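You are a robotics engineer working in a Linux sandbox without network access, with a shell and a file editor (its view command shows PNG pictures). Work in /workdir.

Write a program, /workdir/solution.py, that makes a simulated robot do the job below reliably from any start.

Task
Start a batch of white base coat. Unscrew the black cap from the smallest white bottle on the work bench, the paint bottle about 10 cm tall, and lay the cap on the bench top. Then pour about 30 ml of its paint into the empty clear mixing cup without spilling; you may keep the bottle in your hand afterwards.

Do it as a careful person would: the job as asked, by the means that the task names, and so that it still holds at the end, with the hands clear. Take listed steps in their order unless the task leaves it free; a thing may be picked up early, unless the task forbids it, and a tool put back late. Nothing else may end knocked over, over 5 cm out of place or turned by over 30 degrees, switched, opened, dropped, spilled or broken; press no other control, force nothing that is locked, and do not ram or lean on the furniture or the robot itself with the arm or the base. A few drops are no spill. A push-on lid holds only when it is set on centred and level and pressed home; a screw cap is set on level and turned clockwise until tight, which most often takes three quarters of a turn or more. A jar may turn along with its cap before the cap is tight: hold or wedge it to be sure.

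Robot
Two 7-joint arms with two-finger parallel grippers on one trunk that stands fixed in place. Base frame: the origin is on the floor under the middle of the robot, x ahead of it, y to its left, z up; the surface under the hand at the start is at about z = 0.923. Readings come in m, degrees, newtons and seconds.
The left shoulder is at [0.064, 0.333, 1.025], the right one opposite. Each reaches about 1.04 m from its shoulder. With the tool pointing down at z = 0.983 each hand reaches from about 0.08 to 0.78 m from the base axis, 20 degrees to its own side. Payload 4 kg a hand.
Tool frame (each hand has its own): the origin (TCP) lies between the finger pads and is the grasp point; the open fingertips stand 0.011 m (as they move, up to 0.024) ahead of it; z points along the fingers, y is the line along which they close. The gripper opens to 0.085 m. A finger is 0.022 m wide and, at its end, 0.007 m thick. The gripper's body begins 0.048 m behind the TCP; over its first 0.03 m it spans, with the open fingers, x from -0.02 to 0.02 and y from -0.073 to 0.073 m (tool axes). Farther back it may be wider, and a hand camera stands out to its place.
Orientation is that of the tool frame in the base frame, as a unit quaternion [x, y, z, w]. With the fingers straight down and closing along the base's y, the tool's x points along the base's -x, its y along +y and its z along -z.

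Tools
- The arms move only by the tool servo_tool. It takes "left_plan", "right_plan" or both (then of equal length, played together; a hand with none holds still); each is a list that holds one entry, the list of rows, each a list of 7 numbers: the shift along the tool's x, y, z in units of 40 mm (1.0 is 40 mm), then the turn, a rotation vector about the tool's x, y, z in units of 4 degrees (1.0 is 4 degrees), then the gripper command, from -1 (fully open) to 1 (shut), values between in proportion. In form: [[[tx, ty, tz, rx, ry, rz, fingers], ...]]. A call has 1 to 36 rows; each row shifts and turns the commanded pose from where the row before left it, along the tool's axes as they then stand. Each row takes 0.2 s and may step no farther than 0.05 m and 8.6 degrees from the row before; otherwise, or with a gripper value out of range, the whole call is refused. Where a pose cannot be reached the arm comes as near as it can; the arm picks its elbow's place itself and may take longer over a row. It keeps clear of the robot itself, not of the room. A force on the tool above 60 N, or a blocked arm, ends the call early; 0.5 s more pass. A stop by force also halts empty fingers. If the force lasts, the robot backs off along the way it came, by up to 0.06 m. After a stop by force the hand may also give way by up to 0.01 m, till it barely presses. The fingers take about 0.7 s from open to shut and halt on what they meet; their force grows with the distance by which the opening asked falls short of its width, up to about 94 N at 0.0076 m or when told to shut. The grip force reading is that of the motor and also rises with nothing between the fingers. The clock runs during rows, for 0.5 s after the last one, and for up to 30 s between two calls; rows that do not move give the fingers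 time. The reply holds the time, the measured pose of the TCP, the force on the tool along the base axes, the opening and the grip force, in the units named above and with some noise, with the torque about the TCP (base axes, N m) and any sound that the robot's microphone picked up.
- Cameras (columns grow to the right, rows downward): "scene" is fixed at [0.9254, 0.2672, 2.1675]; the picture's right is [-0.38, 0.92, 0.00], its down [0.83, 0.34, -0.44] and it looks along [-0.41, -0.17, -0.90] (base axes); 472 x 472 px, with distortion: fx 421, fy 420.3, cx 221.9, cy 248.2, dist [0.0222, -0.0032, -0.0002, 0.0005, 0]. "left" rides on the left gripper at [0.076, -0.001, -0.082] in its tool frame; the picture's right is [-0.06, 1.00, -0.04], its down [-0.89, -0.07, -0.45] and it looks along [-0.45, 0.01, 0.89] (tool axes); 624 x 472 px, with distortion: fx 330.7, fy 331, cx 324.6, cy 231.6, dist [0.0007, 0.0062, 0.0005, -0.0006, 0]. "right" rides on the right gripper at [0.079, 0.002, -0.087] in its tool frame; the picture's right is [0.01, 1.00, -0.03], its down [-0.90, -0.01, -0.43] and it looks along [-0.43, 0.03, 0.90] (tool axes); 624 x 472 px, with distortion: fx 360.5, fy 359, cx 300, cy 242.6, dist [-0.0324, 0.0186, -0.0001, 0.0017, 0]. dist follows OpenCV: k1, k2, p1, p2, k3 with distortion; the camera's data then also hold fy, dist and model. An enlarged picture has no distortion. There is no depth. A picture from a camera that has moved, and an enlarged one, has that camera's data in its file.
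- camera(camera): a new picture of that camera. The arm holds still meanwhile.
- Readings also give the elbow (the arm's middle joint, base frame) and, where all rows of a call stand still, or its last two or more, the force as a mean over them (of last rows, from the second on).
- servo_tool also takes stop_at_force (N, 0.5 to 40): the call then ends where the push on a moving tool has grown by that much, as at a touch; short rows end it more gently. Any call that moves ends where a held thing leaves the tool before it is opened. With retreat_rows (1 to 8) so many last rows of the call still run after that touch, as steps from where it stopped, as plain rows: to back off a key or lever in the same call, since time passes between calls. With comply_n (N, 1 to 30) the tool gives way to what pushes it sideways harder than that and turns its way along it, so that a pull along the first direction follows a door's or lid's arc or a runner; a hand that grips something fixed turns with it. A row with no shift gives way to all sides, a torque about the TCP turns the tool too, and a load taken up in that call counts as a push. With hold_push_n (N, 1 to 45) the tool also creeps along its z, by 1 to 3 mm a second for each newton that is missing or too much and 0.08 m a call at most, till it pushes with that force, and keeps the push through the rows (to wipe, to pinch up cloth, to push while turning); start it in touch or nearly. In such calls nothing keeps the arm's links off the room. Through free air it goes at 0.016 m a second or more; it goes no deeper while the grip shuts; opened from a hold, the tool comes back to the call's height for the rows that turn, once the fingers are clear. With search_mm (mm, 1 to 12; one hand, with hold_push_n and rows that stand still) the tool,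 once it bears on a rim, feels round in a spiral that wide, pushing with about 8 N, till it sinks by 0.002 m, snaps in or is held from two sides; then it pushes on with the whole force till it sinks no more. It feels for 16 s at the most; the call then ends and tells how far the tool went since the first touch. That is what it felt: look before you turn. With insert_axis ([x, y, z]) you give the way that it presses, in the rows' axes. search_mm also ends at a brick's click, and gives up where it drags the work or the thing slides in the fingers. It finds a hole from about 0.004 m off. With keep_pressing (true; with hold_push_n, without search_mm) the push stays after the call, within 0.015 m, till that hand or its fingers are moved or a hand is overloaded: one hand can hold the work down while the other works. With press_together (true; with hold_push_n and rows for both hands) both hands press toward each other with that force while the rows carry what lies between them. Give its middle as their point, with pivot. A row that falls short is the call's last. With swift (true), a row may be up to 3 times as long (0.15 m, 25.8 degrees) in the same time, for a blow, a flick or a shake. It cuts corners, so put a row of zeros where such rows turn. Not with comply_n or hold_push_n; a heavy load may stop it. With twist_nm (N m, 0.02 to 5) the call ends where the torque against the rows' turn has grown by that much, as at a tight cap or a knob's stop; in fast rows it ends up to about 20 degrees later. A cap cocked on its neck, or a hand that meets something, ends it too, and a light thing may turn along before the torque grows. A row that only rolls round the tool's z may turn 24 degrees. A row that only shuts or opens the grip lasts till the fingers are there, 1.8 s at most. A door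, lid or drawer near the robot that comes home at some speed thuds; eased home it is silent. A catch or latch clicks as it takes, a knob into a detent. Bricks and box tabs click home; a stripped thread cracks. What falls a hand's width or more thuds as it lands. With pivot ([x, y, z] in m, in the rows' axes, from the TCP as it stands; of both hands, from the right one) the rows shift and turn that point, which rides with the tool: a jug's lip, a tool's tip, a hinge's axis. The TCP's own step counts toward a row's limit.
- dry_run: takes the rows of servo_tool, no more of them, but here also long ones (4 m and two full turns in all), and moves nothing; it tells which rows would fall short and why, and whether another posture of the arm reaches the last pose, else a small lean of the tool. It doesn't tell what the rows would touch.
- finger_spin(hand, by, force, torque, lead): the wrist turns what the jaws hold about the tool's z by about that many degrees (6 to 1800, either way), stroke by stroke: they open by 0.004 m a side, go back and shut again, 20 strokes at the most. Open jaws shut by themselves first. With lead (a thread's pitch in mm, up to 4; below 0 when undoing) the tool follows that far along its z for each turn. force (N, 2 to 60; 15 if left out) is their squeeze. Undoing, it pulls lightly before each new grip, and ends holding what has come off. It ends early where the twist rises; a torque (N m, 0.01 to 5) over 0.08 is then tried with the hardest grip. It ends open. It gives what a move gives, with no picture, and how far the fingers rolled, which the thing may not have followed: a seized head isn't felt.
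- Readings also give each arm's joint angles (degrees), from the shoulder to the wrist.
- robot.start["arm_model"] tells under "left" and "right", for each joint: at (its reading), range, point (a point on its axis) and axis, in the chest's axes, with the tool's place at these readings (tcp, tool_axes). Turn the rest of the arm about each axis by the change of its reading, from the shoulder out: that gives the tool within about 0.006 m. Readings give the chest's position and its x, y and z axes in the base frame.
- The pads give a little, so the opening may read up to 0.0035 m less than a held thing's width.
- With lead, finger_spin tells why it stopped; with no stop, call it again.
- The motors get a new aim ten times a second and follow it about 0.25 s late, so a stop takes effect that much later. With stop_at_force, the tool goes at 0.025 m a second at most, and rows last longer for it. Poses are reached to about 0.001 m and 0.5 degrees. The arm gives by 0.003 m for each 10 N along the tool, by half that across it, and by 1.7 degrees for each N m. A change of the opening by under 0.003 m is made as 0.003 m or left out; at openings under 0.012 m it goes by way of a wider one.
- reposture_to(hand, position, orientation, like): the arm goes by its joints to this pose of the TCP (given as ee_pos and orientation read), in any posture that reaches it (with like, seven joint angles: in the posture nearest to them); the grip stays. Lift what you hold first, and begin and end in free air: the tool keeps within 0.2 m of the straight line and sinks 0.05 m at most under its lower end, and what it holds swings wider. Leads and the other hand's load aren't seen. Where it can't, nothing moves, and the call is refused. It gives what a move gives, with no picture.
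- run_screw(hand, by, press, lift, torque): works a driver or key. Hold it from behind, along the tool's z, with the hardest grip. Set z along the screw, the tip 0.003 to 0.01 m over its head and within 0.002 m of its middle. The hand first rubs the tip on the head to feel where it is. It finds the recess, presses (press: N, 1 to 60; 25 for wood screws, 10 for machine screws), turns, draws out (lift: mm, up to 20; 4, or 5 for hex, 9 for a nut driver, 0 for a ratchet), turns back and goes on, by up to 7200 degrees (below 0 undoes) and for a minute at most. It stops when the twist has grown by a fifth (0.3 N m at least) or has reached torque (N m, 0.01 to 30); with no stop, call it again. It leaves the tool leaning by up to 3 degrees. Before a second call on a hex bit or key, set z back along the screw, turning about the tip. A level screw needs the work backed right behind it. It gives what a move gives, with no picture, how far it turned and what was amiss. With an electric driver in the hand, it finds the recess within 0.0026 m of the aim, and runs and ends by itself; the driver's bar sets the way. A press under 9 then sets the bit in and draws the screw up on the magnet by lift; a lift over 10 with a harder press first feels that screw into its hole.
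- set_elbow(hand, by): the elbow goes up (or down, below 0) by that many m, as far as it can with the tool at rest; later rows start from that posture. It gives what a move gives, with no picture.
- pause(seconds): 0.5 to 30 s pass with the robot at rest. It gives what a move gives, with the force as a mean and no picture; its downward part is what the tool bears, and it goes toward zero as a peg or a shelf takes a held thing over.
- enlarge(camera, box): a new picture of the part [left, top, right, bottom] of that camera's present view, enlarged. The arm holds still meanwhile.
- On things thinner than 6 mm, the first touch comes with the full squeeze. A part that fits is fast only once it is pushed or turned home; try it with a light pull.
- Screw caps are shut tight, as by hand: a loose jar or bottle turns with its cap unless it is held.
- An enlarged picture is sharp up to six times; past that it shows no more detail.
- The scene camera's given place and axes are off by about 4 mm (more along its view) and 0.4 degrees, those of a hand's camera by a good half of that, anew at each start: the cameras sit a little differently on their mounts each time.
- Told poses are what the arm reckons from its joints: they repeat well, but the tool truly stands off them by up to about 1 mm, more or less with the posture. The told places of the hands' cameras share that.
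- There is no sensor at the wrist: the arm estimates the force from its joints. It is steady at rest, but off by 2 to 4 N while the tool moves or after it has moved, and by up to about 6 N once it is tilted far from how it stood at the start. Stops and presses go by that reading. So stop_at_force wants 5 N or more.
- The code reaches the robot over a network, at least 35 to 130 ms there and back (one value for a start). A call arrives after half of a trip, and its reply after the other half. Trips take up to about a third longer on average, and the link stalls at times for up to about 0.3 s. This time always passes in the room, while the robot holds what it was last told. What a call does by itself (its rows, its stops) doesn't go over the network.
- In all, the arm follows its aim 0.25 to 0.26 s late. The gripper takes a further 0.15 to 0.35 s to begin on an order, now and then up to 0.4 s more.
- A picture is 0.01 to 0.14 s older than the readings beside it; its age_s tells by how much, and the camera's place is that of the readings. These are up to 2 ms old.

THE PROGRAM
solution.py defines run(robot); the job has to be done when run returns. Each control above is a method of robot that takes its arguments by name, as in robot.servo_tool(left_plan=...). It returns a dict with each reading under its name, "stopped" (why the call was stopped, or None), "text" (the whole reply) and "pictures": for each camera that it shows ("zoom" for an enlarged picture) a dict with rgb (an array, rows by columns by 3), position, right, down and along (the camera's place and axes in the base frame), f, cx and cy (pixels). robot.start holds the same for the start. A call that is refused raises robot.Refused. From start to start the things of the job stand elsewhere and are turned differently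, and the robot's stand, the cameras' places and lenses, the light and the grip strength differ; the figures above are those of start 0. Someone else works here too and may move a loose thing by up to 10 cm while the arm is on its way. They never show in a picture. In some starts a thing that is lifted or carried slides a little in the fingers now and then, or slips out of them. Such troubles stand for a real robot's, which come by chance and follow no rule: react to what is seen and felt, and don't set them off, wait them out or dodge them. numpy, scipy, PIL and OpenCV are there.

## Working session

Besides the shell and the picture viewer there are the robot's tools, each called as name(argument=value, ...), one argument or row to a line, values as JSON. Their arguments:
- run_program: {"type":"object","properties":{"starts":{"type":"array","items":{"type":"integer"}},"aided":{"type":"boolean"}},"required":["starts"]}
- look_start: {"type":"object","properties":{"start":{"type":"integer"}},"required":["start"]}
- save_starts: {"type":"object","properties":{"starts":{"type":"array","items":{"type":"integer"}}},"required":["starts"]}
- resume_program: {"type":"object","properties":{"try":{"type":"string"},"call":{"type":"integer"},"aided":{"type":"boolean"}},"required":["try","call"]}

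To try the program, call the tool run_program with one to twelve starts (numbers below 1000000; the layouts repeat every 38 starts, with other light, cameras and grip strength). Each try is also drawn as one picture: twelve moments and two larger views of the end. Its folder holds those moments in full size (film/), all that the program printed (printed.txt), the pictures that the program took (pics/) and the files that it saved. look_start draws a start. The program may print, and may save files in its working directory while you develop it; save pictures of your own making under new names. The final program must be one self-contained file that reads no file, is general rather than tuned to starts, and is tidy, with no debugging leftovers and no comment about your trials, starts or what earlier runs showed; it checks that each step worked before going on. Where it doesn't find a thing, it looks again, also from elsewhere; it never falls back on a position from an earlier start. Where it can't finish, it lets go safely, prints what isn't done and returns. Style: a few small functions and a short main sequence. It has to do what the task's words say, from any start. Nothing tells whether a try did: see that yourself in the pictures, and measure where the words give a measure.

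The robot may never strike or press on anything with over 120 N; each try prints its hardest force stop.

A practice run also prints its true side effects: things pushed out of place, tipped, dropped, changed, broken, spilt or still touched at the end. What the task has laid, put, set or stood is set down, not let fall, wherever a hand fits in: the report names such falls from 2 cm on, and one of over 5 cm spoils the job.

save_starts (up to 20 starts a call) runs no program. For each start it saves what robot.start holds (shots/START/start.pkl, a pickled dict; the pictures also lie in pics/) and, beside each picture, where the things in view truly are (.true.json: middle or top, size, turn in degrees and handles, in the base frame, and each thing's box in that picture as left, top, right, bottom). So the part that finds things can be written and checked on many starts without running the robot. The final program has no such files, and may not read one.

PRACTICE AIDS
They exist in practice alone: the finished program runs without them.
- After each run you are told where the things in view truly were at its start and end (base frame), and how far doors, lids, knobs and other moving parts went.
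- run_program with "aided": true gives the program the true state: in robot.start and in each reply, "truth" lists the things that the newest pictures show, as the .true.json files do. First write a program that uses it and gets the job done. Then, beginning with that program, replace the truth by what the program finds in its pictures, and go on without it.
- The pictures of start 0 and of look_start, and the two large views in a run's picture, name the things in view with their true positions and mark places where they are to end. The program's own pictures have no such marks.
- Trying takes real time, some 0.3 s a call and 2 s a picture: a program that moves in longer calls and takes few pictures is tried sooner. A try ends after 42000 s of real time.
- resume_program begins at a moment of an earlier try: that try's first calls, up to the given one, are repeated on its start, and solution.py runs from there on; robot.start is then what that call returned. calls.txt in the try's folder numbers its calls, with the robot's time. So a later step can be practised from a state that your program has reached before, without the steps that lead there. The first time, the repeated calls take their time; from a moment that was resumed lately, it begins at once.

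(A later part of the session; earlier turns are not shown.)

View /workdir/dev/scale045.png

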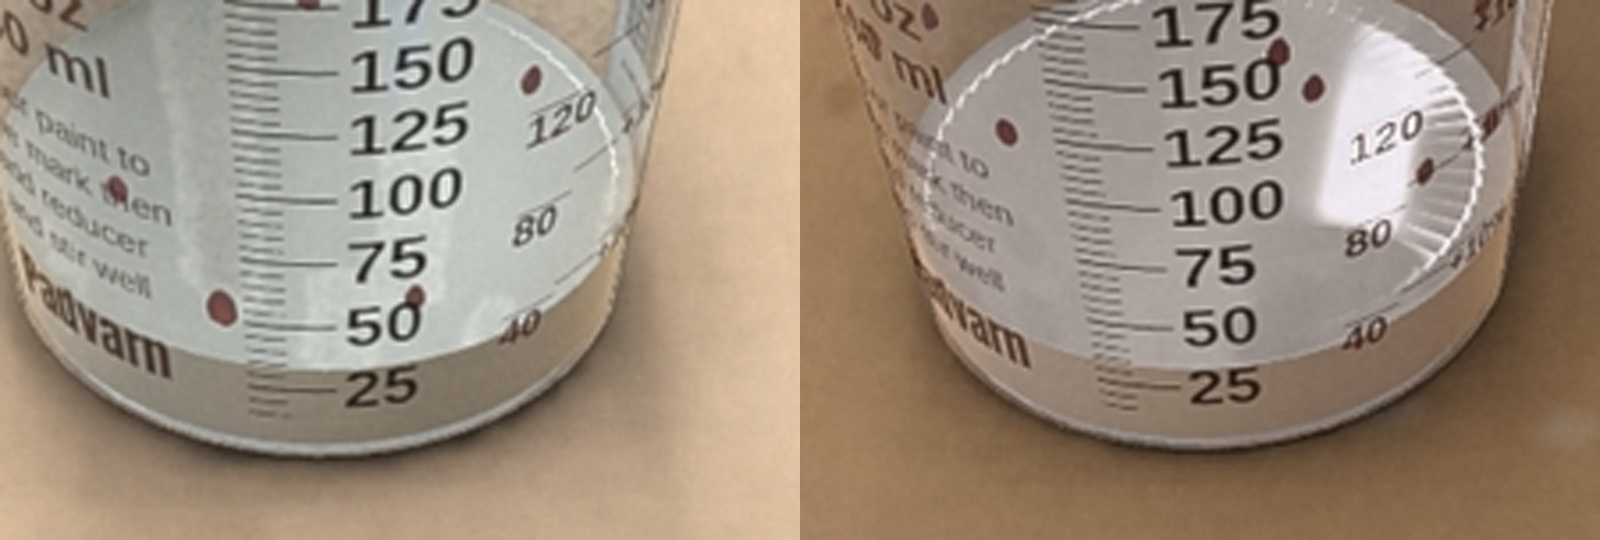

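run_program(
  starts=[289755,642458,363717,40832,91253,705030,957967,138179,502372,138048,366053,485099],
)

```text
start 289755: the program ran to its end; ended at 241 s after 128 calls; force stops 0; side effects: none; picture: runs/046_start289755/film.png
truly, at the start (base frame, m): white paint bottle middle [0.406, -0.134, 0.961], turned -167.0 degrees; work bench top top [0.546, 0.148, 0.913], turned -90.0 degrees; mixing cup middle [0.689, 0.113, 0.954], turned 3.0 degrees; bottle cap middle [0.406, -0.134, 1.005], turned -167.0 degrees; bottle cap middle [0.523, 0.16, 1.072], turned -118.0 degrees; gloss clear bottle middle [0.523, 0.16, 0.996], turned -118.0 degrees; bottle cap middle [0.522, 0.374, 1.109], turned -101.0 degrees; paper slip middle [0.503, -0.111, 0.916], its own corners [[0.476, -0.101, 0.915], [0.509, -0.14, 0.915], [0.53, -0.122, 0.915], [0.497, -0.083, 0.915]], 100% lying open; cup lid middle [0.503, -0.111, 0.916], turned -90.0 degrees; nitrile glove middle [0.536, -0.268, 0.923]; reducer bottle middle [0.522, 0.374, 1.014], turned -101.0 degrees; bottle cap middle [0.583, 0.421, 1.005], turned -156.0 degrees
truly, at the end (base frame, m): white paint bottle middle [0.691, 0.121, 1.246], turned -143.0 degrees; work bench top top [0.546, 0.148, 0.913], turned -90.0 degrees; mixing cup middle [0.689, 0.113, 0.954], turned 3.0 degrees; paper slip middle [0.503, -0.111, 0.916], its own corners [[0.476, -0.101, 0.915], [0.509, -0.14, 0.915], [0.53, -0.122, 0.915], [0.497, -0.083, 0.915]], 100% lying open; cup lid middle [0.503, -0.111, 0.916], turned -90.0 degrees; nitrile glove middle [0.73, -0.251, 0.924]; bottle cap middle [0.523, 0.16, 1.072], turned -118.0 degrees; nitrile glove middle [0.536, -0.268, 0.923]; gloss clear bottle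 middle [0.523, 0.16, 0.996], turned -118.0 degrees; bottle cap middle [0.36, -0.038, 0.921], turned 56.0 degrees; bottle cap middle [0.522, 0.374, 1.109], turned -101.0 degrees; cotton swab middle [0.698, 0.235, 0.914], turned 11.0 degrees; masking film roll middle [0.777, -0.407, 0.922], turned -22.0 degrees; reducer bottle middle [0.522, 0.374, 1.014], turned -101.0 degrees; bottle cap middle [0.583, 0.421, 1.005], turned -156.0 degrees; candy paint bottle middle [0.583, 0.421, 0.961], turned -156.0 degrees
Done: the cap lies on the bench and the cup holds 30 ml.

start 642458: the program ran to its end; ended at 237 s after 120 calls; force stops 0; side effects: none; picture: runs/046_start642458/film.png
truly, at the start (base frame, m): white paint bottle middle [0.639, 0.003, 0.966], turned -120.0 degrees; work bench top top [0.541, 0.088, 0.917], turned -91.0 degrees; mixing cup middle [0.293, -0.056, 0.958], turned -18.0 degrees; bottle cap middle [0.503, 0.116, 1.076], turned -148.0 degrees; bottle cap middle [0.517, 0.322, 1.113], turned -98.0 degrees; gloss clear bottle middle [0.503, 0.116, 1.0], turned -148.0 degrees; reducer bottle middle [0.517, 0.322, 1.019], turned -98.0 degrees; paper slip middle [0.495, -0.171, 0.92], its own corners [[0.468, -0.16, 0.919], [0.501, -0.2, 0.919], [0.523, -0.182, 0.919], [0.49, -0.142, 0.919]], 100% lying open; cup lid middle [0.495, -0.171, 0.92], turned -91.0 degrees; nitrile glove middle [0.527, -0.328, 0.928]; bottle cap middle [0.589, 0.357, 1.009], turned -52.0 degrees; bottle cap middle [0.639, 0.003, 1.009], turned -120.0 degrees; candy paint bottle middle [0.589, 0.357, 0.966], turned -52.0 degrees
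truly, at the end (base frame, m): white paint bottle middle [0.289, -0.069, 1.238], turned -125.0 degrees; work bench top top [0.541, 0.088, 0.917], turned -91.0 degrees; mixing cup middle [0.293, -0.056, 0.958], turned -18.0 degrees; gloss clear bottle middle [0.503, 0.116, 1.0], turned -148.0 degrees; bottle cap middle [0.42, -0.001, 0.926], turned -165.0 degrees; bottle cap middle [0.503, 0.116, 1.076], turned -148.0 degrees; reducer bottle middle [0.517, 0.322, 1.019], turned -98.0 degrees; bottle cap middle [0.517, 0.322, 1.113], turned -98.0 degrees; bottle cap middle [0.589, 0.357, 1.009], turned -52.0 degrees; candy paint bottle middle [0.589, 0.357, 0.966], turned -52.0 degrees; paper slip middle [0.495, -0.171, 0.92], its own corners [[0.468, -0.16, 0.919], [0.501, -0.2, 0.919], [0.523, -0.182, 0.919], [0.49, -0.142, 0.919]], 100% lying open; cup lid middle [0.495, -0.171, 0.92], turned -91.0 degrees; cotton swab middle [0.685, 0.207, 0.919], turned -72.0 degrees; sanding pad middle [0.548, 0.472, 0.919], turned -35.0 degrees
Done: the cap lies on the bench and the cup holds 30 ml.

start 363717: the program ran to its end; ended at 250 s after 128 calls; force stops 0; side effects: none; picture: runs/046_start363717/film.png
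truly, at the start (base frame, m): white paint bottle middle [0.587, -0.161, 0.968], turned -117.0 degrees; work bench top top [0.575, 0.058, 0.92], turned -95.0 degrees; mixing cup middle [0.624, 0.077, 0.961], turned 58.0 degrees; bottle cap middle [0.536, 0.076, 1.079], turned -46.0 degrees; gloss clear bottle middle [0.536, 0.076, 1.003], turned -46.0 degrees; bottle cap middle [0.554, 0.288, 1.116], turned -119.0 degrees; bottle cap middle [0.587, -0.161, 1.012], turned -117.0 degrees; reducer bottle middle [0.554, 0.288, 1.021], turned -119.0 degrees; paper slip middle [0.512, -0.197, 0.923], its own corners [[0.485, -0.184, 0.922], [0.515, -0.226, 0.922], [0.538, -0.21, 0.922], [0.508, -0.168, 0.922]], 100% lying open; cup lid middle [0.512, -0.197, 0.923], turned -95.0 degrees; nitrile glove middle [0.532, -0.356, 0.93]; bottle cap middle [0.635, 0.329, 1.012], turned -105.0 degrees
truly, at the end (base frame, m): white paint bottle middle [0.633, 0.076, 1.254], turned -118.0 degrees; work bench top top [0.575, 0.058, 0.92], turned -95.0 degrees; mixing cup middle [0.624, 0.077, 0.961], turned 58.0 degrees; bottle cap middle [0.635, 0.329, 1.012], turned -105.0 degrees; bottle cap middle [0.554, 0.288, 1.116], turned -119.0 degrees; candy paint bottle middle [0.635, 0.329, 0.968], turned -105.0 degrees; bottle cap middle [0.536, 0.076, 1.079], turned -46.0 degrees; reducer bottle middle [0.554, 0.288, 1.021], turned -119.0 degrees; sanding pad middle [0.603, 0.432, 0.922], turned -48.0 degrees; paper towel middle [0.818, 0.409, 0.93], its own corners [[0.721, 0.47, 0.927], [0.747, 0.33, 0.924], [0.915, 0.343, 0.92], [0.886, 0.492, 0.92]], 82% lying open; gloss clear bottle middle [0.536, 0.076, 1.003], turned -46.0 degrees; right glasses arm middle [0.84, 0.466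, 0.926], turned to -0.0 degrees (shut 84.0, open 0.0); cotton swab middle [0.717, 0.193, 0.921], turned -34.0 degrees; reading glasses middle [0.843, 0.554, 0.934], turned -140.0 degrees; light towel middle [0.588, 0.653, 0.927], its own corners [[0.436, 0.743, 0.922], [0.557, 0.511, 0.921], [0.753, 0.567, 0.921], [0.648, 0.796, 0.932]], 52% lying open; left glasses arm middle [0.93, 0.542, 0.926], turned to 0.0 degrees (shut 86.0, open 0.0)
truly, parts that move: right glasses arm turns from 84 (shut) to 0 (open) degrees: -0 at the start, -0 to -0 on the way, -0 at the end; left glasses arm turns from 86 (shut) to 0 (open) degrees: 0 at the start, 0 to 0 on the way, 0 at the end
Done: the cap lies on the bench and the cup holds 29 ml.

start 40832: the program ran to its end; ended at 244 s after 129 calls; force stops 0; side effects: none; picture: runs/046_start40832/film.png
truly, at the start (base frame, m): white paint bottle middle [0.588, -0.129, 0.973], turned -46.0 degrees; work bench top top [0.727, 0.138, 0.925], turned -87.0 degrees; mixing cup middle [0.53, 0.13, 0.966], turned -25.0 degrees; bottle cap middle [0.588, -0.129, 1.017], turned -46.0 degrees; bottle cap middle [0.701, 0.16, 1.084], turned -138.0 degrees; gloss clear bottle middle [0.701, 0.16, 1.008], turned -138.0 degrees; bottle cap middle [0.671, 0.374, 1.121], turned -102.0 degrees
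truly, at the end (base frame, m): white paint bottle middle [0.53, 0.138, 1.259], turned 26.0 degrees; work bench top top [0.727, 0.138, 0.925], turned -87.0 degrees; mixing cup middle [0.53, 0.13, 0.966], turned -25.0 degrees; bottle cap middle [0.48, -0.081, 0.933], turned -171.0 degrees; paper slip middle [0.698, -0.124, 0.928], its own corners [[0.67, -0.114, 0.927], [0.706, -0.152, 0.927], [0.726, -0.133, 0.927], [0.691, -0.095, 0.927]], 100% lying open; cup lid middle [0.698, -0.124, 0.928], turned -87.0 degrees; bottle cap middle [0.701, 0.16, 1.084], turned -138.0 degrees; gloss clear bottle middle [0.701, 0.16, 1.008], turned -138.0 degrees; bottle cap middle [0.671, 0.374, 1.121], turned -102.0 degrees; nitrile glove middle [0.74, -0.278, 0.936]; reducer bottle middle [0.671, 0.374, 1.026], turned -102.0 degrees; bottle cap middle [0.756, 0.409, 1.017], turned -146.0 degrees; candy paint bottle middle [0.756, 0.409, 0.973], turned -146.0 degrees
Done: the cap lies on the bench and the cup holds 29 ml.

start 91253: the program ran to its end; ended at 246 s after 124 calls; force stops 0; side effects: none; picture: runs/046_start91253/film.png
truly, at the start (base frame, m): white paint bottle middle [0.431, 0.127, 0.96], turned 60.0 degrees; work bench top top [0.571, 0.114, 0.912], turned -96.0 degrees; mixing cup middle [0.742, 0.107, 0.953], turned -140.0 degrees; bottle cap middle [0.431, 0.127, 1.004], turned 60.0 degrees; bottle cap middle [0.524, 0.139, 1.071], turned -116.0 degrees; bottle cap middle [0.558, 0.351, 1.108], turned -117.0 degrees; paper slip middle [0.503, -0.14, 0.915], its own corners [[0.476, -0.126, 0.914], [0.506, -0.169, 0.914], [0.529, -0.153, 0.914], [0.5, -0.111, 0.914]], 100% lying open; cup lid middle [0.503, -0.14, 0.915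], turned -96.0 degrees; gloss clear bottle middle [0.524, 0.139, 0.995], turned -116.0 degrees; reducer bottle middle [0.558, 0.351, 1.013], turned -117.0 degrees; nitrile glove middle [0.52, -0.299, 0.923]; bottle cap middle [0.657, 0.375, 1.004], turned -148.0 degrees
truly, at the end (base frame, m): white paint bottle middle [0.743, 0.097, 1.246], turned -19.0 degrees; work bench top top [0.571, 0.114, 0.912], turned -96.0 degrees; mixing cup middle [0.742, 0.107, 0.953], turned -140.0 degrees; bottle cap middle [0.657, 0.375, 1.004], turned -148.0 degrees; bottle cap middle [0.558, 0.351, 1.108], turned -117.0 degrees; reducer bottle middle [0.558, 0.351, 1.013], turned -117.0 degrees; candy paint bottle middle [0.657, 0.375, 0.96], turned -148.0 degrees; sanding pad middle [0.608, 0.478, 0.914], turned -91.0 degrees; paper towel middle [0.82, 0.461, 0.922], its own corners [[0.724, 0.523, 0.919], [0.748, 0.383, 0.916], [0.916, 0.393, 0.912], [0.89, 0.543, 0.912]], 82% lying open; cotton swab middle [0.732, 0.249, 0.913], turned -45.0 degrees; bottle cap middle [0.524, 0.139, 1.071], turned -116.0 degrees; gloss clear bottle middle [0.524, 0.139, 0.995], turned -116.0 degrees; right glasses arm middle [0.883, 0.544, 0.918], turned to -0.0 degrees (shut 84.0, open 0.0); reading glasses middle [0.836, 0.618, 0.926], turned -106.0 degrees; light towel middle [0.594, 0.708, 0.919], its own corners [[0.444, 0.801, 0.914], [0.561, 0.567, 0.913], [0.758, 0.62, 0.913], [0.657, 0.85, 0.924]], 52% lying open; left glasses arm middle [0.915, 0.656, 0.918], turned to 0.0 degrees (shut 86.0, open 0.0)
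truly, parts that move: right glasses arm turns from 84 (shut) to 0 (open) degrees: -0 at the start, -0 to -0 on the way, -0 at the end; left glasses arm turns from 86 (shut) to 0 (open) degrees: 0 at the start, 0 to 0 on the way, 0 at the end
Done: the cap lies on the bench and the cup holds 31 ml.

start 705030: the program ran to its end; ended at 248 s after 128 calls; force stops 0; side effects: none; picture: runs/046_start705030/film.png
truly, at the start (base frame, m): white paint bottle middle [0.389, 0.105, 0.969], turned -46.0 degrees; work bench top top [0.546, -0.057, 0.92], turned 96.0 degrees; mixing cup middle [0.716, -0.092, 0.961], turned -94.0 degrees; bottle cap middle [0.389, 0.105, 1.012], turned -46.0 degrees; bottle cap middle [0.575, -0.072, 1.079], turned 112.0 degrees; nitrile glove middle [0.318, 0.319, 0.932]; bottle cap middle [0.601, -0.296, 1.116], turned 153.0 degrees; gloss clear bottle middle [0.575, -0.072, 1.003], turned 112.0 degrees; bottle cap middle [0.523, -0.332, 1.012], turned 94.0 degrees; cotton swab middle [0.396, -0.266, 0.922], turned 156.0 degrees; paper slip middle [0.56, 0.206, 0.923], its own corners [[0.588, 0.198, 0.922], [0.551, 0.234, 0.922], [0.531, 0.214, 0.922], [0.569, 0.178, 0.922]], 100% lying open; cup lid middle [0.56, 0.206, 0.923], turned 96.0 degrees; nitrile glove middle [0.51, 0.358, 0.931]; reducer bottle middle [0.601, -0.296, 1.022], turned 153.0 degrees; candy paint bottle middle [0.523, -0.332, 0.969], turned 94.0 degrees; masking film roll middle [0.255, 0.469, 0.93], turned 164.0 degrees
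truly, at the end (base frame, m): white paint bottle middle [0.717, -0.101, 1.254], turned -65.0 degrees; work bench top top [0.546, -0.057, 0.92], turned 96.0 degrees; mixing cup middle [0.716, -0.092, 0.961], turned -94.0 degrees; paper slip middle [0.56, 0.206, 0.923], its own corners [[0.588, 0.198, 0.922], [0.551, 0.234, 0.922], [0.531, 0.214, 0.922], [0.569, 0.178, 0.922]], 100% lying open; cup lid middle [0.56, 0.206, 0.923], turned 96.0 degrees; gloss clear bottle middle [0.575, -0.072, 1.003], turned 112.0 degrees; bottle cap middle [0.575, -0.072, 1.079], turned 112.0 degrees; bottle cap middle [0.601, -0.296, 1.116], turned 153.0 degrees; nitrile glove middle [0.51, 0.358, 0.931]; reducer bottle middle [0.601, -0.296, 1.022], turned 153.0 degrees; bottle cap middle [0.361, 0.019, 0.929], turned -82.0 degrees; bottle cap middle [0.523, -0.332, 1.012], turned 94.0 degrees; candy paint bottle middle [0.523, -0.332, 0.969], turned 94.0 degrees; nitrile glove middle [0.318, 0.319, 0.932]
truly, parts that move: right glasses arm turns from 84 (shut) to 0 (open) degrees: -0 at the start, -0 to -0 on the way, -0 at the end
Done: the cap lies on the bench and the cup holds 30 ml.

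start 957967: the program ran to its end; ended at 97 s after 59 calls; force stops 0; side effects: mixing cup was pushed out of place; mixing cup is still touched; picture: runs/046_start957967/film.png
truly, at the start (base frame, m): white paint bottle middle [0.477, -0.259, 0.96], turned 163.0 degrees; work bench top top [0.589, 0.118, 0.912], turned -90.0 degrees; mixing cup middle [0.417, 0.132, 0.953], turned -150.0 degrees; bottle cap middle [0.477, -0.259, 1.004], turned 163.0 degrees; bottle cap middle [0.564, 0.148, 1.071], turned -137.0 degrees; gloss clear bottle middle [0.564, 0.148, 0.995], turned -137.0 degrees; bottle cap middle [0.561, 0.339, 1.108], turned -63.0 degrees; nitrile glove middle [0.581, -0.299, 0.923]; paper slip middle [0.548, -0.142, 0.915], its own corners [[0.52, -0.131, 0.914], [0.554, -0.171, 0.914], [0.575, -0.153, 0.914], [0.541, -0.113, 0.914]], 100% lying open; cup lid middle [0.548, -0.142, 0.915], turned -90.0 degrees; reducer bottle middle [0.561, 0.339, 1.013], turned -63.0 degrees; plastic bag middle [0.333, -0.65, 0.946]; tracing pad middle [0.558, -0.571, 0.951], turned -81.0 degrees; sketch pad middle [0.566, -0.581, 0.961], turned -83.0 degrees
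truly, at the end (base frame, m): white paint bottle middle [0.422, -0.078, 0.96], turned -141.0 degrees; work bench top top [0.589, 0.118, 0.912], turned -90.0 degrees; mixing cup middle [0.419, 0.215, 0.953], turned -149.0 degrees; bottle cap middle [0.422, -0.078, 1.004], turned -141.0 degrees; bottle cap middle [0.564, 0.148, 1.071], turned -137.0 degrees; gloss clear bottle middle [0.564, 0.148, 0.995], turned -137.0 degrees; paper slip middle [0.548, -0.142, 0.915], its own corners [[0.52, -0.131, 0.914], [0.554, -0.171, 0.914], [0.575, -0.153, 0.914], [0.541, -0.113, 0.914]], 100% lying open; cup lid middle [0.548, -0.142, 0.915], turned -90.0 degrees; reducer bottle middle [0.561, 0.339, 1.013], turned -63.0 degrees; bottle cap middle [0.561, 0.339, 1.108], turned -63.0 degrees; bottle cap middle [0.634, 0.384, 1.004], turned -142.0 degrees; candy paint bottle middle [0.634, 0.384, 0.96], turned -142.0 degrees; nitrile glove middle [0.581, -0.299, 0.923]
Starting over: the left hand did not arrive (out of reach).
Not done: unscrew the cap, lay the cap on the bench, pour the paint; the left hand did not arrive (out of reach).

start 138179: the program ran to its end; ended at 237 s after 128 calls; force stops 0; side effects: none; picture: runs/046_start138179/film.png
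truly, at the start (base frame, m): white paint bottle middle [0.406, -0.072, 0.967], turned -107.0 degrees; work bench top top [0.589, 0.099, 0.919], turned -86.0 degrees; mixing cup middle [0.727, 0.096, 0.96], turned 54.0 degrees; bottle cap middle [0.565, 0.121, 1.078], turned -99.0 degrees; bottle cap middle [0.406, -0.072, 1.011], turned -107.0 degrees; bottle cap middle [0.534, 0.328, 1.115], turned -75.0 degrees; gloss clear bottle middle [0.565, 0.121, 1.002], turned -99.0 degrees; reducer bottle middle [0.534, 0.328, 1.02], turned -75.0 degrees; paper slip middle [0.565, -0.163, 0.922], its own corners [[0.537, -0.154, 0.921], [0.573, -0.191, 0.921], [0.593, -0.171, 0.921], [0.557, -0.134, 0.921]], 100% lying open; cup lid middle [0.565, -0.163, 0.922], turned -86.0 degrees; bottle cap middle [0.623, 0.375, 1.011], turned -90.0 degrees; nitrile glove middle [0.609, -0.317, 0.93]; candy paint bottle middle [0.623, 0.375, 0.967], turned -90.0 degrees
truly, at the end (base frame, m): white paint bottle middle [0.726, 0.103, 1.25], turned -67.0 degrees; work bench top top [0.589, 0.099, 0.919], turned -86.0 degrees; mixing cup middle [0.727, 0.096, 0.96], turned 54.0 degrees; paper slip middle [0.565, -0.163, 0.922], its own corners [[0.537, -0.154, 0.921], [0.573, -0.191, 0.921], [0.593, -0.171, 0.921], [0.557, -0.134, 0.921]], 100% lying open; cup lid middle [0.565, -0.163, 0.922], turned -86.0 degrees; bottle cap middle [0.565, 0.121, 1.078], turned -99.0 degrees; gloss clear bottle middle [0.565, 0.121, 1.002], turned -99.0 degrees; nitrile glove middle [0.609, -0.317, 0.93]; nitrile glove middle [0.802, -0.285, 0.93]; bottle cap middle [0.38, 0.02, 0.927], turned 111.0 degrees; cotton swab middle [0.841, 0.238, 0.92], turned 21.0 degrees; bottle cap middle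 [0.623, 0.375, 1.011], turned -90.0 degrees; reducer bottle middle [0.534, 0.328, 1.02], turned -75.0 degrees; candy paint bottle middle [0.623, 0.375, 0.967], turned -90.0 degrees; masking film roll middle [0.86, -0.437, 0.927], turned -18.0 degrees
Done: the cap lies on the bench and the cup holds 30 ml.

start 502372: the program ran to its end; ended at 249 s after 124 calls; force stops 0; side effects: none; picture: runs/046_start502372/film.png
truly, at the start (base frame, m): white paint bottle middle [0.702, -0.013, 0.966], turned 33.0 degrees; work bench top top [0.908, 0.068, 0.918], turned -97.0 degrees; mixing cup middle [0.614, 0.048, 0.959], turned -34.0 degrees; bottle cap middle [0.702, -0.013, 1.01], turned 33.0 degrees
truly, at the end (base frame, m): white paint bottle middle [0.613, 0.038, 1.248], turned -18.0 degrees; work bench top top [0.908, 0.068, 0.918], turned -97.0 degrees; mixing cup middle [0.614, 0.048, 0.959], turned -34.0 degrees; bottle cap middle [0.638, 0.18, 0.926], turned -8.0 degrees; bottle cap middle [0.865, 0.093, 1.077], turned -153.0 degrees; gloss clear bottle middle [0.865, 0.093, 1.001], turned -153.0 degrees; reducer bottle middle [0.89, 0.301, 1.019], turned -148.0 degrees; bottle cap middle [0.89, 0.301, 1.114], turned -148.0 degrees; paper slip middle [0.836, -0.184, 0.921], its own corners [[0.81, -0.171, 0.92], [0.838, -0.214, 0.92], [0.862, -0.198, 0.92], [0.833, -0.155, 0.92]], 100% lying open; cup lid middle [0.836, -0.184, 0.921], turned -97.0 degrees
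Done: the cap lies on the bench and the cup holds 29 ml.

start 138048: the program ran to its end; ended at 266 s after 141 calls; force stops 0; side effects: none; picture: runs/046_start138048/film.png
truly, at the start (base frame, m): white paint bottle middle [0.635, -0.044, 0.966], turned -149.0 degrees; work bench top top [0.547, 0.135, 0.917], turned -90.0 degrees; mixing cup middle [0.425, -0.022, 0.958], turned 22.0 degrees; bottle cap middle [0.518, 0.148, 1.076], turned -117.0 degrees; gloss clear bottle middle [0.518, 0.148, 1.0], turned -117.0 degrees; bottle cap middle [0.51, 0.364, 1.113], turned -139.0 degrees; reducer bottle middle [0.51, 0.364, 1.019], turned -139.0 degrees; paper slip middle [0.504, -0.124, 0.92], its own corners [[0.476, -0.113, 0.919], [0.51, -0.153, 0.919], [0.531, -0.135, 0.919], [0.498, -0.095, 0.919]], 100% lying open; cup lid middle [0.504, -0.124, 0.92], turned -90.0 degrees; bottle cap middle [0.635, -0.044, 1.009], turned -149.0 degrees; nitrile glove middle [0.536, -0.281, 0.928]; bottle cap middle [0.586, 0.408, 1.009], turned -139.0 degrees; candy paint bottle middle [0.586, 0.408, 0.966], turned -139.0 degrees
truly, at the end (base frame, m): white paint bottle middle [0.419, -0.017, 1.251], turned -104.0 degrees; work bench top top [0.547, 0.135, 0.917], turned -90.0 degrees; mixing cup middle [0.425, -0.022, 0.958], turned 22.0 degrees; paper slip middle [0.504, -0.124, 0.92], its own corners [[0.476, -0.113, 0.919], [0.51, -0.153, 0.919], [0.531, -0.135, 0.919], [0.498, -0.095, 0.919]], 100% lying open; cup lid middle [0.504, -0.124, 0.92], turned -90.0 degrees; nitrile glove middle [0.536, -0.281, 0.928]; bottle cap middle [0.279, -0.08, 0.926], turned 29.0 degrees; bottle cap middle [0.518, 0.148, 1.076], turned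 -117.0 degrees; gloss clear bottle middle [0.518, 0.148, 1.0], turned -117.0 degrees; nitrile glove middle [0.731, -0.264, 0.929]; tracing pad middle [0.511, -0.559, 0.954], turned -83.0 degrees; wrapped panel pack middle [0.509, -0.553, 0.934], turned -84.0 degrees; sketch pad middle [0.518, -0.569, 0.965], turned -84.0 degrees; bottle cap middle [0.51, 0.364, 1.113], turned -139.0 degrees; stir stick middle [0.605, -0.572, 0.974], turned -94.0 degrees; plastic bag middle [0.286, -0.63, 0.951]
Trying another way: the left hand did not arrive (out of reach).
Done: the cap lies on the bench and the cup holds 29 ml.

start 366053: the program ran to its end; ended at 243 s after 117 calls; force stops 0; side effects: none; picture: runs/046_start366053/film.png
truly, at the start (base frame, m): white paint bottle middle [0.538, 0.204, 0.968], turned 108.0 degrees; work bench top top [0.615, -0.034, 0.92], turned 94.0 degrees; mixing cup middle [0.579, -0.187, 0.961], turned -38.0 degrees; bottle cap middle [0.538, 0.204, 1.012], turned 108.0 degrees; cotton swab middle [0.412, -0.207, 0.922], turned -145.0 degrees; bottle cap middle [0.653, -0.059, 1.079], turned 88.0 degrees; nitrile glove middle [0.401, 0.351, 0.931]; bottle cap middle [0.657, -0.247, 1.116], turned 61.0 degrees; gloss clear bottle middle [0.653, -0.059, 1.003], turned 88.0 degrees; bottle cap middle [0.58, -0.324, 1.012], turned 53.0 degrees; reducer bottle middle [0.657, -0.247, 1.021], turned 61.0 degrees; candy paint bottle middle [0.58, -0.324, 0.968], turned 53.0 degrees; paper slip middle [0.638, 0.228, 0.923], its own corners [[0.666, 0.22, 0.922], [0.63, 0.257, 0.922], [0.61, 0.237, 0.922], [0.646, 0.2, 0.922]], 100% lying open; cup lid middle [0.638, 0.228, 0.923], turned 94.0 degrees; paper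 towel middle [0.43, -0.417, 0.936], its own corners [[0.534, -0.461, 0.926], [0.485, -0.328, 0.923], [0.323, -0.377, 0.92], [0.384, -0.503, 0.931]], 77% lying open; masking film roll middle [0.343, 0.503, 0.928], turned 162.0 degrees
truly, at the end (base frame, m): white paint bottle middle [0.575, -0.191, 1.251], turned 36.0 degrees; work bench top top [0.615, -0.034, 0.92], turned 94.0 degrees; mixing cup middle [0.579, -0.187, 0.961], turned -38.0 degrees; gloss clear bottle middle [0.653, -0.059, 1.003], turned 88.0 degrees; bottle cap middle [0.653, -0.059, 1.079], turned 88.0 degrees; bottle cap middle [0.657, -0.247, 1.116], turned 61.0 degrees; bottle cap middle [0.42, 0.121, 0.928], turned 48.0 degrees; reducer bottle middle [0.657, -0.247, 1.021], turned 61.0 degrees; paper slip middle [0.638, 0.228, 0.923], its own corners [[0.666, 0.22, 0.922], [0.63, 0.257, 0.922], [0.61, 0.237, 0.922], [0.646, 0.2, 0.922]], 100% lying open; cup lid middle [0.638, 0.228, 0.923], turned 94.0 degrees; bottle cap middle [0.58, -0.324, 1.012], turned 53.0 degrees; cotton swab middle [0.412, -0.207, 0.922], turned -145.0 degrees; candy paint bottle middle [0.58, -0.324, 0.968], turned 53.0 degrees; sanding pad middle [0.692, -0.363, 0.922], turned 98.0 degrees; nitrile glove middle [0.594, 0.382, 0.931]; nitrile glove middle [0.401, 0.351, 0.931]
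truly, parts that move: right glasses arm turns from 84 (shut) to 0 (open) degrees: 0 at the start, 0 to 0 on the way, 0 at the end
Done: the cap lies on the bench and the cup holds 30 ml.

start 485099: the program ran to its end; ended at 256 s after 131 calls; force stops 0; side effects: none; picture: runs/046_start485099/film.png
truly, at the start (base frame, m): white paint bottle middle [0.565, 0.054, 0.966], turned 91.0 degrees; work bench top top [0.765, -0.195, 0.917], turned 93.0 degrees; mixing cup middle [0.597, -0.061, 0.958], turned 23.0 degrees; bottle cap middle [0.565, 0.054, 1.009], turned 91.0 degrees; nitrile glove middle [0.558, 0.193, 0.929]; masking film roll middle [0.503, 0.346, 0.925], turned 161.0 degrees; cotton swab middle [0.56, -0.389, 0.919], turned 166.0 degrees
truly, at the end (base frame, m): white paint bottle middle [0.596, -0.072, 1.25], turned 32.0 degrees; work bench top top [0.765, -0.195, 0.917], turned 93.0 degrees; mixing cup middle [0.597, -0.061, 0.958], turned 23.0 degrees; nitrile glove middle [0.558, 0.193, 0.929]; bottle cap middle [0.478, 0.059, 0.926], turned 46.0 degrees; nitrile glove middle [0.752, 0.221, 0.928]; masking film roll middle [0.503, 0.346, 0.925], turned 161.0 degrees; paper slip middle [0.793, 0.066, 0.92], its own corners [[0.821, 0.057, 0.919], [0.786, 0.095, 0.919], [0.765, 0.076, 0.919], [0.801, 0.038, 0.919]], 100% lying open; cup lid middle [0.793, 0.066, 0.92], turned 93.0 degrees; bottle cap middle [0.814, -0.207, 1.076], turned 73.0 degrees; gloss clear bottle middle [0.814, -0.207, 1.0], turned 73.0 degrees; stir stick middle [0.665, 0.501, 0.972], turned 90.0 degrees; bottle cap middle [0.796, -0.425, 1.113], turned 149.0 degrees; tracing pad middle [0.76, 0.494, 0.952], turned 102.0 degrees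; sketch pad middle [0.753, 0.504, 0.963], turned 100.0 degrees; wrapped panel pack middle [0.763, 0.494, 0.933], turned 99.0 degrees
Done: the cap lies on the bench and the cup holds 29 ml.
```

View /workdir/runs/046_start957967/film.png

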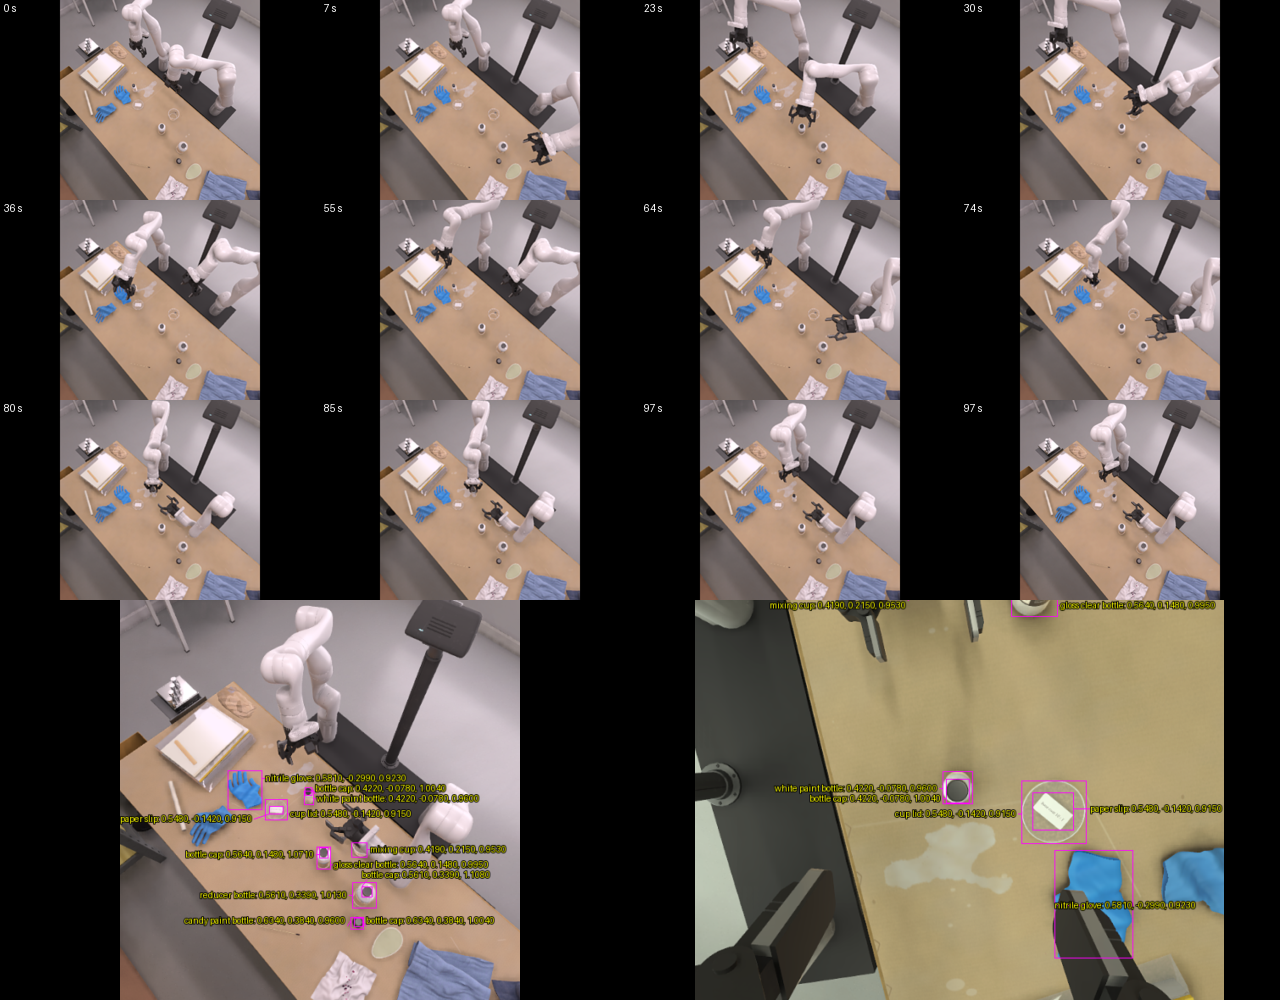

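```bash
cd /workdir && cut -c1-260 runs/046_start957967/calls.txt | tail -32; ls src; wc -l src/*; cat build.sh
```

```text
28 41.3 s camera
29 43.4 s servo_tool
30 43.5 s camera
31 45.9 s servo_tool
32 46.0 s camera
33 48.0 s servo_tool
34 48.1 s camera
35 54.7 s reposture_to
36 64.1 s reposture_to
37 64.2 s dry_run
38 66.4 s servo_tool
39 66.4 s camera
40 67.9 s servo_tool
41 68.0 s camera
42 69.1 s servo_tool
43 71.8 s servo_tool
44 74.2 s servo_tool
45 76.6 s servo_tool
46 80.1 s servo_tool
47 80.2 s camera
48 82.0 s servo_tool
49 82.7 s servo_tool
50 85.3 s servo_tool
51 86.1 s servo_tool
52 86.1 s dry_run
53 88.5 s servo_tool
54 89.3 s servo_tool
55 90.5 s servo_tool
56 91.9 s servo_tool
57 92.9 s servo_tool
58 94.5 s servo_tool
59 96.8 s servo_tool
a_base.py
b_vision.py
c_robot.py
d_plan.py
e_job.py
  118 src/a_base.py
  303 src/b_vision.py
  213 src/c_robot.py
  137 src/d_plan.py
  293 src/e_job.py
 1064 total
#!/bin/sh
cd /workdir; cat src/?_*.py "$@" > solution.py; python3 -m py_compile solution.py; rm -rf __pycache__
```

```bash
cd /workdir && cat src/a_base.py src/c_robot.py
```

```text
"""Uncap the small white paint bottle, lay the cap on the bench and pour 30 ml into the cup.

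One hand lifts the bottle from above and passes it to the other. It then unscrews the cap, lays
it down and watches the level in the cup while the other hand pours. Lengths are in metres,
angles in degrees, poses are 4 x 4 matrices, and a thing's place is the middle of its foot.
"""
from contextlib import suppress
from functools import partial
from itertools import product

import cv2
import numpy as np
from scipy import ndimage
from scipy.optimize import least_squares
from scipy.spatial.transform import Rotation

WANTED_ML, ML_PER_DEGREE = 30.0, 4.5
UP = np.array([0.0, 0.0, 1.0])
OPEN, AJAR, BODY_SQUEEZE = 0.085, 0.048, 0.027  # openings of the fingers
CAMERA_PLACE, CAMERA_DIP = np.array([0.078, 0.0, -0.084]), 26  # in the tool frame
ROUGH_BENCH_Z, LIFT = 0.92, 0.07
LEAST_ROOM, AMPLE_ROOM = 0.006, 0.028

BOTTLE_RADIUS, BOTTLE_HEIGHT, NECK_RADIUS = 0.018, 0.097, 0.009
CAP_RADIUS, CAP_TOP_RADIUS, CAP_HEIGHT, CAP_MIDDLE = 0.0125, 0.01205, 0.017, 0.0915
RIM_RADIUS, RIM_HEIGHT, FOOT_RADIUS = 0.0407, 0.0814, 0.02895
FLOOR_RADIUS, FLOOR_HEIGHT, WALL_SLOPE = 0.0299, 0.0016, 0.1
BOTTLE_PROFILE, CAP_PROFILE = [0.018] + [0.02] * 5 + [0.018, 0.013], [0.013] * 2
SIDE_GRIP, TOP_GRIP = 0.025, 0.063  # heights of a TCP over the bottle's foot
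PASSING_AZIMUTH = -45  # keeps the upper hand clear of the lower one's camera
LEAN = (0, -15, 0)  # of the bottle while it is uncapped; keeps the upper wrist off its stop

DRY_TILT = 68  # nothing runs out of the bottle yet
TILTS = (0, 25, 45, 60, DRY_TILT, 75, 90, 105)
LIP_OVER_RIM = (0.3, 0.25, 0.2, 0.12, 0.06, 0.044, 0.026, 0.026)

DOWNWARD_POSTURE = [15, 0, 0, 60, 0, 90, -10]
SIDEWAYS_POSTURE = [0, 29, 0, 129, 87, -88, -22]
LOOKOUTS = np.array([  # x, y, z, azimuth and dip of the left hand; mirrored for the right
    (0.53, 0.44, 1.32, -30, 52), (0.64, 0.12, 1.30, -12, 50), (0.60, 0.17, 1.30, 30, 44),
    (0.42, 0.20, 1.32, 30, 52), (0.43, 0.30, 1.36, -4, 58), (0.50, 0.12, 1.30, -35, 42),
    (0.34, 0.13, 1.30, -18, 65)])
LOOKOUT_SHIFTS = (0, 0, 0), (0.03, 0, -0.02), (0, -0.03, 0), (0.06, -0.02, -0.04), (0, 0, -0.02)


class Failed(Exception):
    """A step could not be done."""


class Lost(Failed):
    """A thing is not where it was thought to be, so it has to be looked for again."""


class Stuck(Failed):
    """An arm did not get to a pose, so it has to go another way."""


# ---------------------------------------------------------------- geometry

def unit(vector):
    return np.asarray(vector, float) / np.linalg.norm(vector)


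def heading(azimuth, elevation=0.0):
    a, e = np.radians([azimuth, elevation])
    return np.array([np.cos(a) * np.cos(e), np.sin(a) * np.cos(e), np.sin(e)])


def pointing(position, azimuth, dip):
    """Tool pose with the fingers dipped below the level, closing level, the camera on top."""
    z, x = heading(azimuth, -dip), heading(azimuth, 90 - dip)
    return np.vstack([np.column_stack([x, np.cross(z, x), z, position]), [0, 0, 0, 1]])


def shifted(pose, offset):
    moved = pose.copy()
    moved[:3, 3] += offset
    return moved


def backed(pose, distance):
    return shifted(pose, -distance * pose[:3, 2])


def placed(pose, points):
    return points @ pose[:3, :3].T + pose[:3, 3]


def turned(pose, rotation_vector, centre):
    turn = np.eye(4)
    turn[:3, :3] = Rotation.from_rotvec(rotation_vector, degrees=True).as_matrix()
    turn[:3, 3] = centre - turn[:3, :3] @ centre
    return turn @ pose


def apart(a, b):
    """How far apart two poses are. A turn counts as its arc at a radius of 0.1."""
    miss = np.abs(a - b)
    return max(miss[:3, 3].max(), 0.1 * miss[:3, :3].max())


def subdivided(path, step, turn):
    """The path with poses put in, so that none is over a step or a turn from the last."""
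    poses = [path[0]]
    for a, b in zip(path, path[1:]):
        shift = b[:3, 3] - a[:3, 3]
        spin = Rotation.from_matrix(b[:3, :3] @ a[:3, :3].T).as_rotvec(degrees=True)
        count = int(np.ceil(max(np.linalg.norm(shift) / step, np.linalg.norm(spin) / turn)))
        poses += [shifted(turned(a, spin * k / count, a[:3, 3]), shift * k / count)
                  for k in range(1, count + 1)]
    return poses


def ring(centre, radius, count=90):
    angle = np.linspace(0, 2 * np.pi, count, endpoint=False)
    return centre + radius * np.column_stack([np.cos(angle), np.sin(angle), 0 * angle])


# ---------------------------------------------------------------- keeping clear

def finger_spheres(gap):
    """Rows of x, y, z, radius in the tool frame."""
    finger = [(0, gap / 2 + 0.003, 0.012, 0.013), (0, gap / 2 + 0.008, -0.015, 0.02),
              (0, gap / 4 + 0.03, -0.05, 0.026)]
    return np.vstack([finger, np.multiply(finger, [1, -1, 1, 1])])


def hand_spheres(gap):
    """Spheres that cover the fingers, the gripper's body, the camera and the wrist."""
    return np.vstack([finger_spheres(gap), (0.082, 0, -0.092, 0.027), (0, 0, -0.31, 0.07),
                      [(0, y, -0.08, 0.028) for y in (-0.04, 0.04)],
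                      [(0.055, y, -0.155, 0.03) for y in (-0.025, 0.025)],
                      [(0, 0, z, 0.05) for z in (-0.11, -0.15, -0.19, -0.23, -0.27)]])


def held_spheres(pose, foot, radii):
    """Spheres, in the frame of a tool at that pose, up the axis of a thing standing at foot."""
    axis = foot + np.outer(0.0125 * np.arange(len(radii)), UP)
    return np.column_stack([placed(np.linalg.inv(pose), axis), radii])


def as_cylinders(poses, spheres):
    """Upright cylinders (x, y, radius, bottom, top) round the spheres of a hand at those poses."""
    return [(x, y, radius, z - radius, z + radius) for pose in poses
            for (x, y, z), radius in zip(placed(pose, spheres[:, :3]), spheres[:, 3])]


def clearance(path, spheres, cylinders):
    """The least distance between the spheres, carried along the path, and the cylinders."""
    centres = np.array([placed(pose, spheres[:, :3]) for pose in subdivided(path, 0.02, 6)])
    x, y, z = centres.transpose(2, 0, 1)[..., None]
    cx, cy, radius, bottom, top = np.reshape(cylinders, (-1, 5)).T
    aside = np.maximum(np.hypot(x - cx, y - cy) - radius, 0)
    over = np.maximum(np.maximum(z - top, bottom - z), 0)
    return (np.hypot(aside, over) - spheres[:, 3:]).min(initial=1.0)


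def route(start, goal, spheres, cylinders):
    """The lowest way up, across and down to the goal that keeps clear."""
    needed = min(0.04, *(clearance([end], spheres, cylinders) - 0.002 for end in (start, goal)))
    for height in np.arange(ROUGH_BENCH_Z, ROUGH_BENCH_Z + 0.4, 0.03):
        path = [shifted(end, max(height - end[2, 3], 0) * UP) for end in (start, goal)] + [goal]
        if clearance([start, *path], spheres, cylinders) >= needed:
            break
    return path


def feasible(hand, plans, least_room=LEAST_ROOM):
    """Results of the plans (room, path, result) in reach: roomy ones in order, then tight ones."""
    tight = []
    for room, path, result in plans:
        room = room if hand.at_ease(path) else min(room, AMPLE_ROOM / 2)
        if room >= AMPLE_ROOM and hand.reaches(path):
            yield result
        if least_room < room < AMPLE_ROOM:
            tight.append((room, path, result))
    for _, path, result in sorted(tight, key=lambda plan: -plan[0]):
        if hand.reaches(path):
            yield result


def first(results, purpose):
    for result in results:
        return result
    raise Failed(f"there is no clear way to {purpose}")


# ---------------------------------------------------------------- the robot

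class Hand:
    """One arm with its gripper and camera. Both hands share one dict of latest readings."""

    def __init__(self, robot, name, readings):
        self.robot, self.name, self.readings = robot, name, readings
        self.side = 1 if name == "left" else -1
        self.shoulder = np.array([0.064, 0.333 * self.side, 1.025])
        self.camera_error = np.zeros(3)
        self.opening = OPEN
        self.load = None
        self.dead_ends = []

    def call(self, tool, **arguments):
        try:
            reply = getattr(self.robot, tool)(**arguments)
        except self.robot.Refused as refusal:
            raise Failed(f"{tool} was refused ({refusal})") from refusal
        self.readings.update(reply)
        return reply

    @property
    def pose(self):
        pose = np.eye(4)
        pose[:3, :3] = Rotation.from_quat(self.readings[self.name + "_orientation"]).as_matrix()
        pose[:3, 3] = self.readings[self.name + "_ee_pos"]
        return pose

    @property
    def gap(self):
        return self.readings[self.name + "_finger_gap"]

    @property
    def laden(self):
        return self.load is not None and self.gap > self.opening + 0.002

    @property
    def foot(self):
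        """The place of what the hand holds."""
        return placed(self.pose, self.load[0, :3])

    @property
    def spheres(self):
        return np.vstack([hand_spheres(self.gap)] + ([self.load] if self.laden else []))

    @property
    def cylinders(self):
        return as_cylinders([self.pose], self.spheres)

    def bearing(self, point):
        x, y, _ = point - self.shoulder
        return np.degrees(np.arctan2(y, x))

    def at_ease(self, path):
        """Whether the wrist keeps to where the arm is neither folded up nor stretched out."""
        x, y, z = np.transpose([backed(pose, 0.31)[:3, 3] - self.shoulder for pose in path])
        reach = np.linalg.norm([x, y, z], axis=0)
        return np.hypot(x, y).min() > 0.19 and reach.min() > 0.3 and reach.max() < 0.71

    def rows(self, path, step, turn):
        poses = subdivided([self.pose, *path], step, turn)
        steps = [np.linalg.inv(a) @ b for a, b in zip(poses, poses[1:])] or [np.eye(4)] * 2
        return [[*(s[:3, 3] / 0.04).tolist(),
                 *(Rotation.from_matrix(s[:3, :3]).as_rotvec(degrees=True) / 4).tolist(),
                 1 - 2 * self.opening / OPEN] for s in steps]

    def reaches(self, path):
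        if any(apart(pose, dead_end) < 0.025
               for dead_end in self.dead_ends for pose in subdivided(path, 0.02, 6)):
            return False
        plan = {self.name + "_plan": [self.rows(path, 1.0, 60)]}
        return "every row is in reach" in self.call("dry_run", **plan)["text"]

    def move(self, path, step=0.025, turn=5.0, **options):
        """Go through the poses. Returns why the arm was stopped, or None."""
        rows = self.rows(path, step, turn)
        for begin in range(0, len(rows), 36):
            plan = {self.name + "_plan": [rows[begin:begin + 36]]}
            stopped = self.call("servo_tool", **plan, **options)["stopped"]
            if self.load is not None and (not self.laden or "left the tool" in str(stopped)):
                self.load = None
                raise Lost(f"the {self.name} hand has lost what it held")
            if stopped:
                return stopped
        return None

    def is_at(self, pose):
        return apart(self.pose, pose) < 0.005

    def go(self, path, **options):
        stopped = self.move(path, **options)
        if not stopped and not self.is_at(path[-1]):
            stopped = self.move(path[-1:], **options)
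        if stopped or not self.is_at(path[-1]):
            self.dead_ends.append(path[-1])
            raise Stuck(f"the {self.name} hand did not arrive ({stopped or 'out of reach'})")

    def travel(self, goal, cylinders):
        self.go(route(self.pose, goal, self.spheres, cylinders))
        self.raise_elbow()

    def withdraw(self):
        """Open, back off from what is between the fingers, and rise over everything."""
        self.grip(OPEN)
        clear = backed(self.pose, 0.07 if self.pose[2, 3] < ROUGH_BENCH_Z + 0.26 else 0)
        self.move([clear, shifted(clear, max(ROUGH_BENCH_Z + 0.33 - clear[2, 3], 0) * UP)])

    def unwind(self):
        """Roll the wrist back to the middle of its range."""
        roll = -self.side * self.readings[self.name + "_joint angles"][-1] * self.pose[:3, 2]
        self.go([turned(self.pose, part * roll, self.pose[:3, 3]) for part in (0.5, 1)], turn=8)

    def raise_elbow(self):
        if self.readings[self.name + "_elbow"][2] < self.shoulder[2] + 0.2:
            self.call("set_elbow", hand=self.name, by=0.15)

    def take_posture(self, pose, joints):
        self.call("reposture_to", hand=self.name, position=pose[:3, 3].tolist(), like=joints,
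                  orientation=Rotation.from_matrix(pose[:3, :3]).as_quat().tolist())

    def grip(self, opening, load=None):
        """Set the fingers. With the spheres of a load, check from now on that they hold it."""
        self.opening, self.load = opening, load
        self.move([])

    def corrected(self, picture):
        return {**picture, "position": picture["position"] - self.pose[:3, :3] @ self.camera_error}

    def picture(self):
        picture = self.call("camera", camera=self.name)["pictures"][self.name]
        if self.opening == OPEN and not self.camera_error.any():
            self.camera_error = camera_error(picture, self.pose)
        return self.corrected(picture)

    def close_up(self, picture, point, span):
        """Enlarge the present view, of which picture was taken, around a point."""
        half = 500 * span * pixels_per_mm(picture, point)
        size = np.array(picture["rgb"].shape[1::-1])
        middle = np.clip(project(picture, point), 0, size)
        box = np.clip([middle - half, middle + half], 0, size).astype(int).ravel().tolist()
        return self.corrected(self.call("enlarge", camera=self.name, box=box)["pictures"]["zoom"])
```

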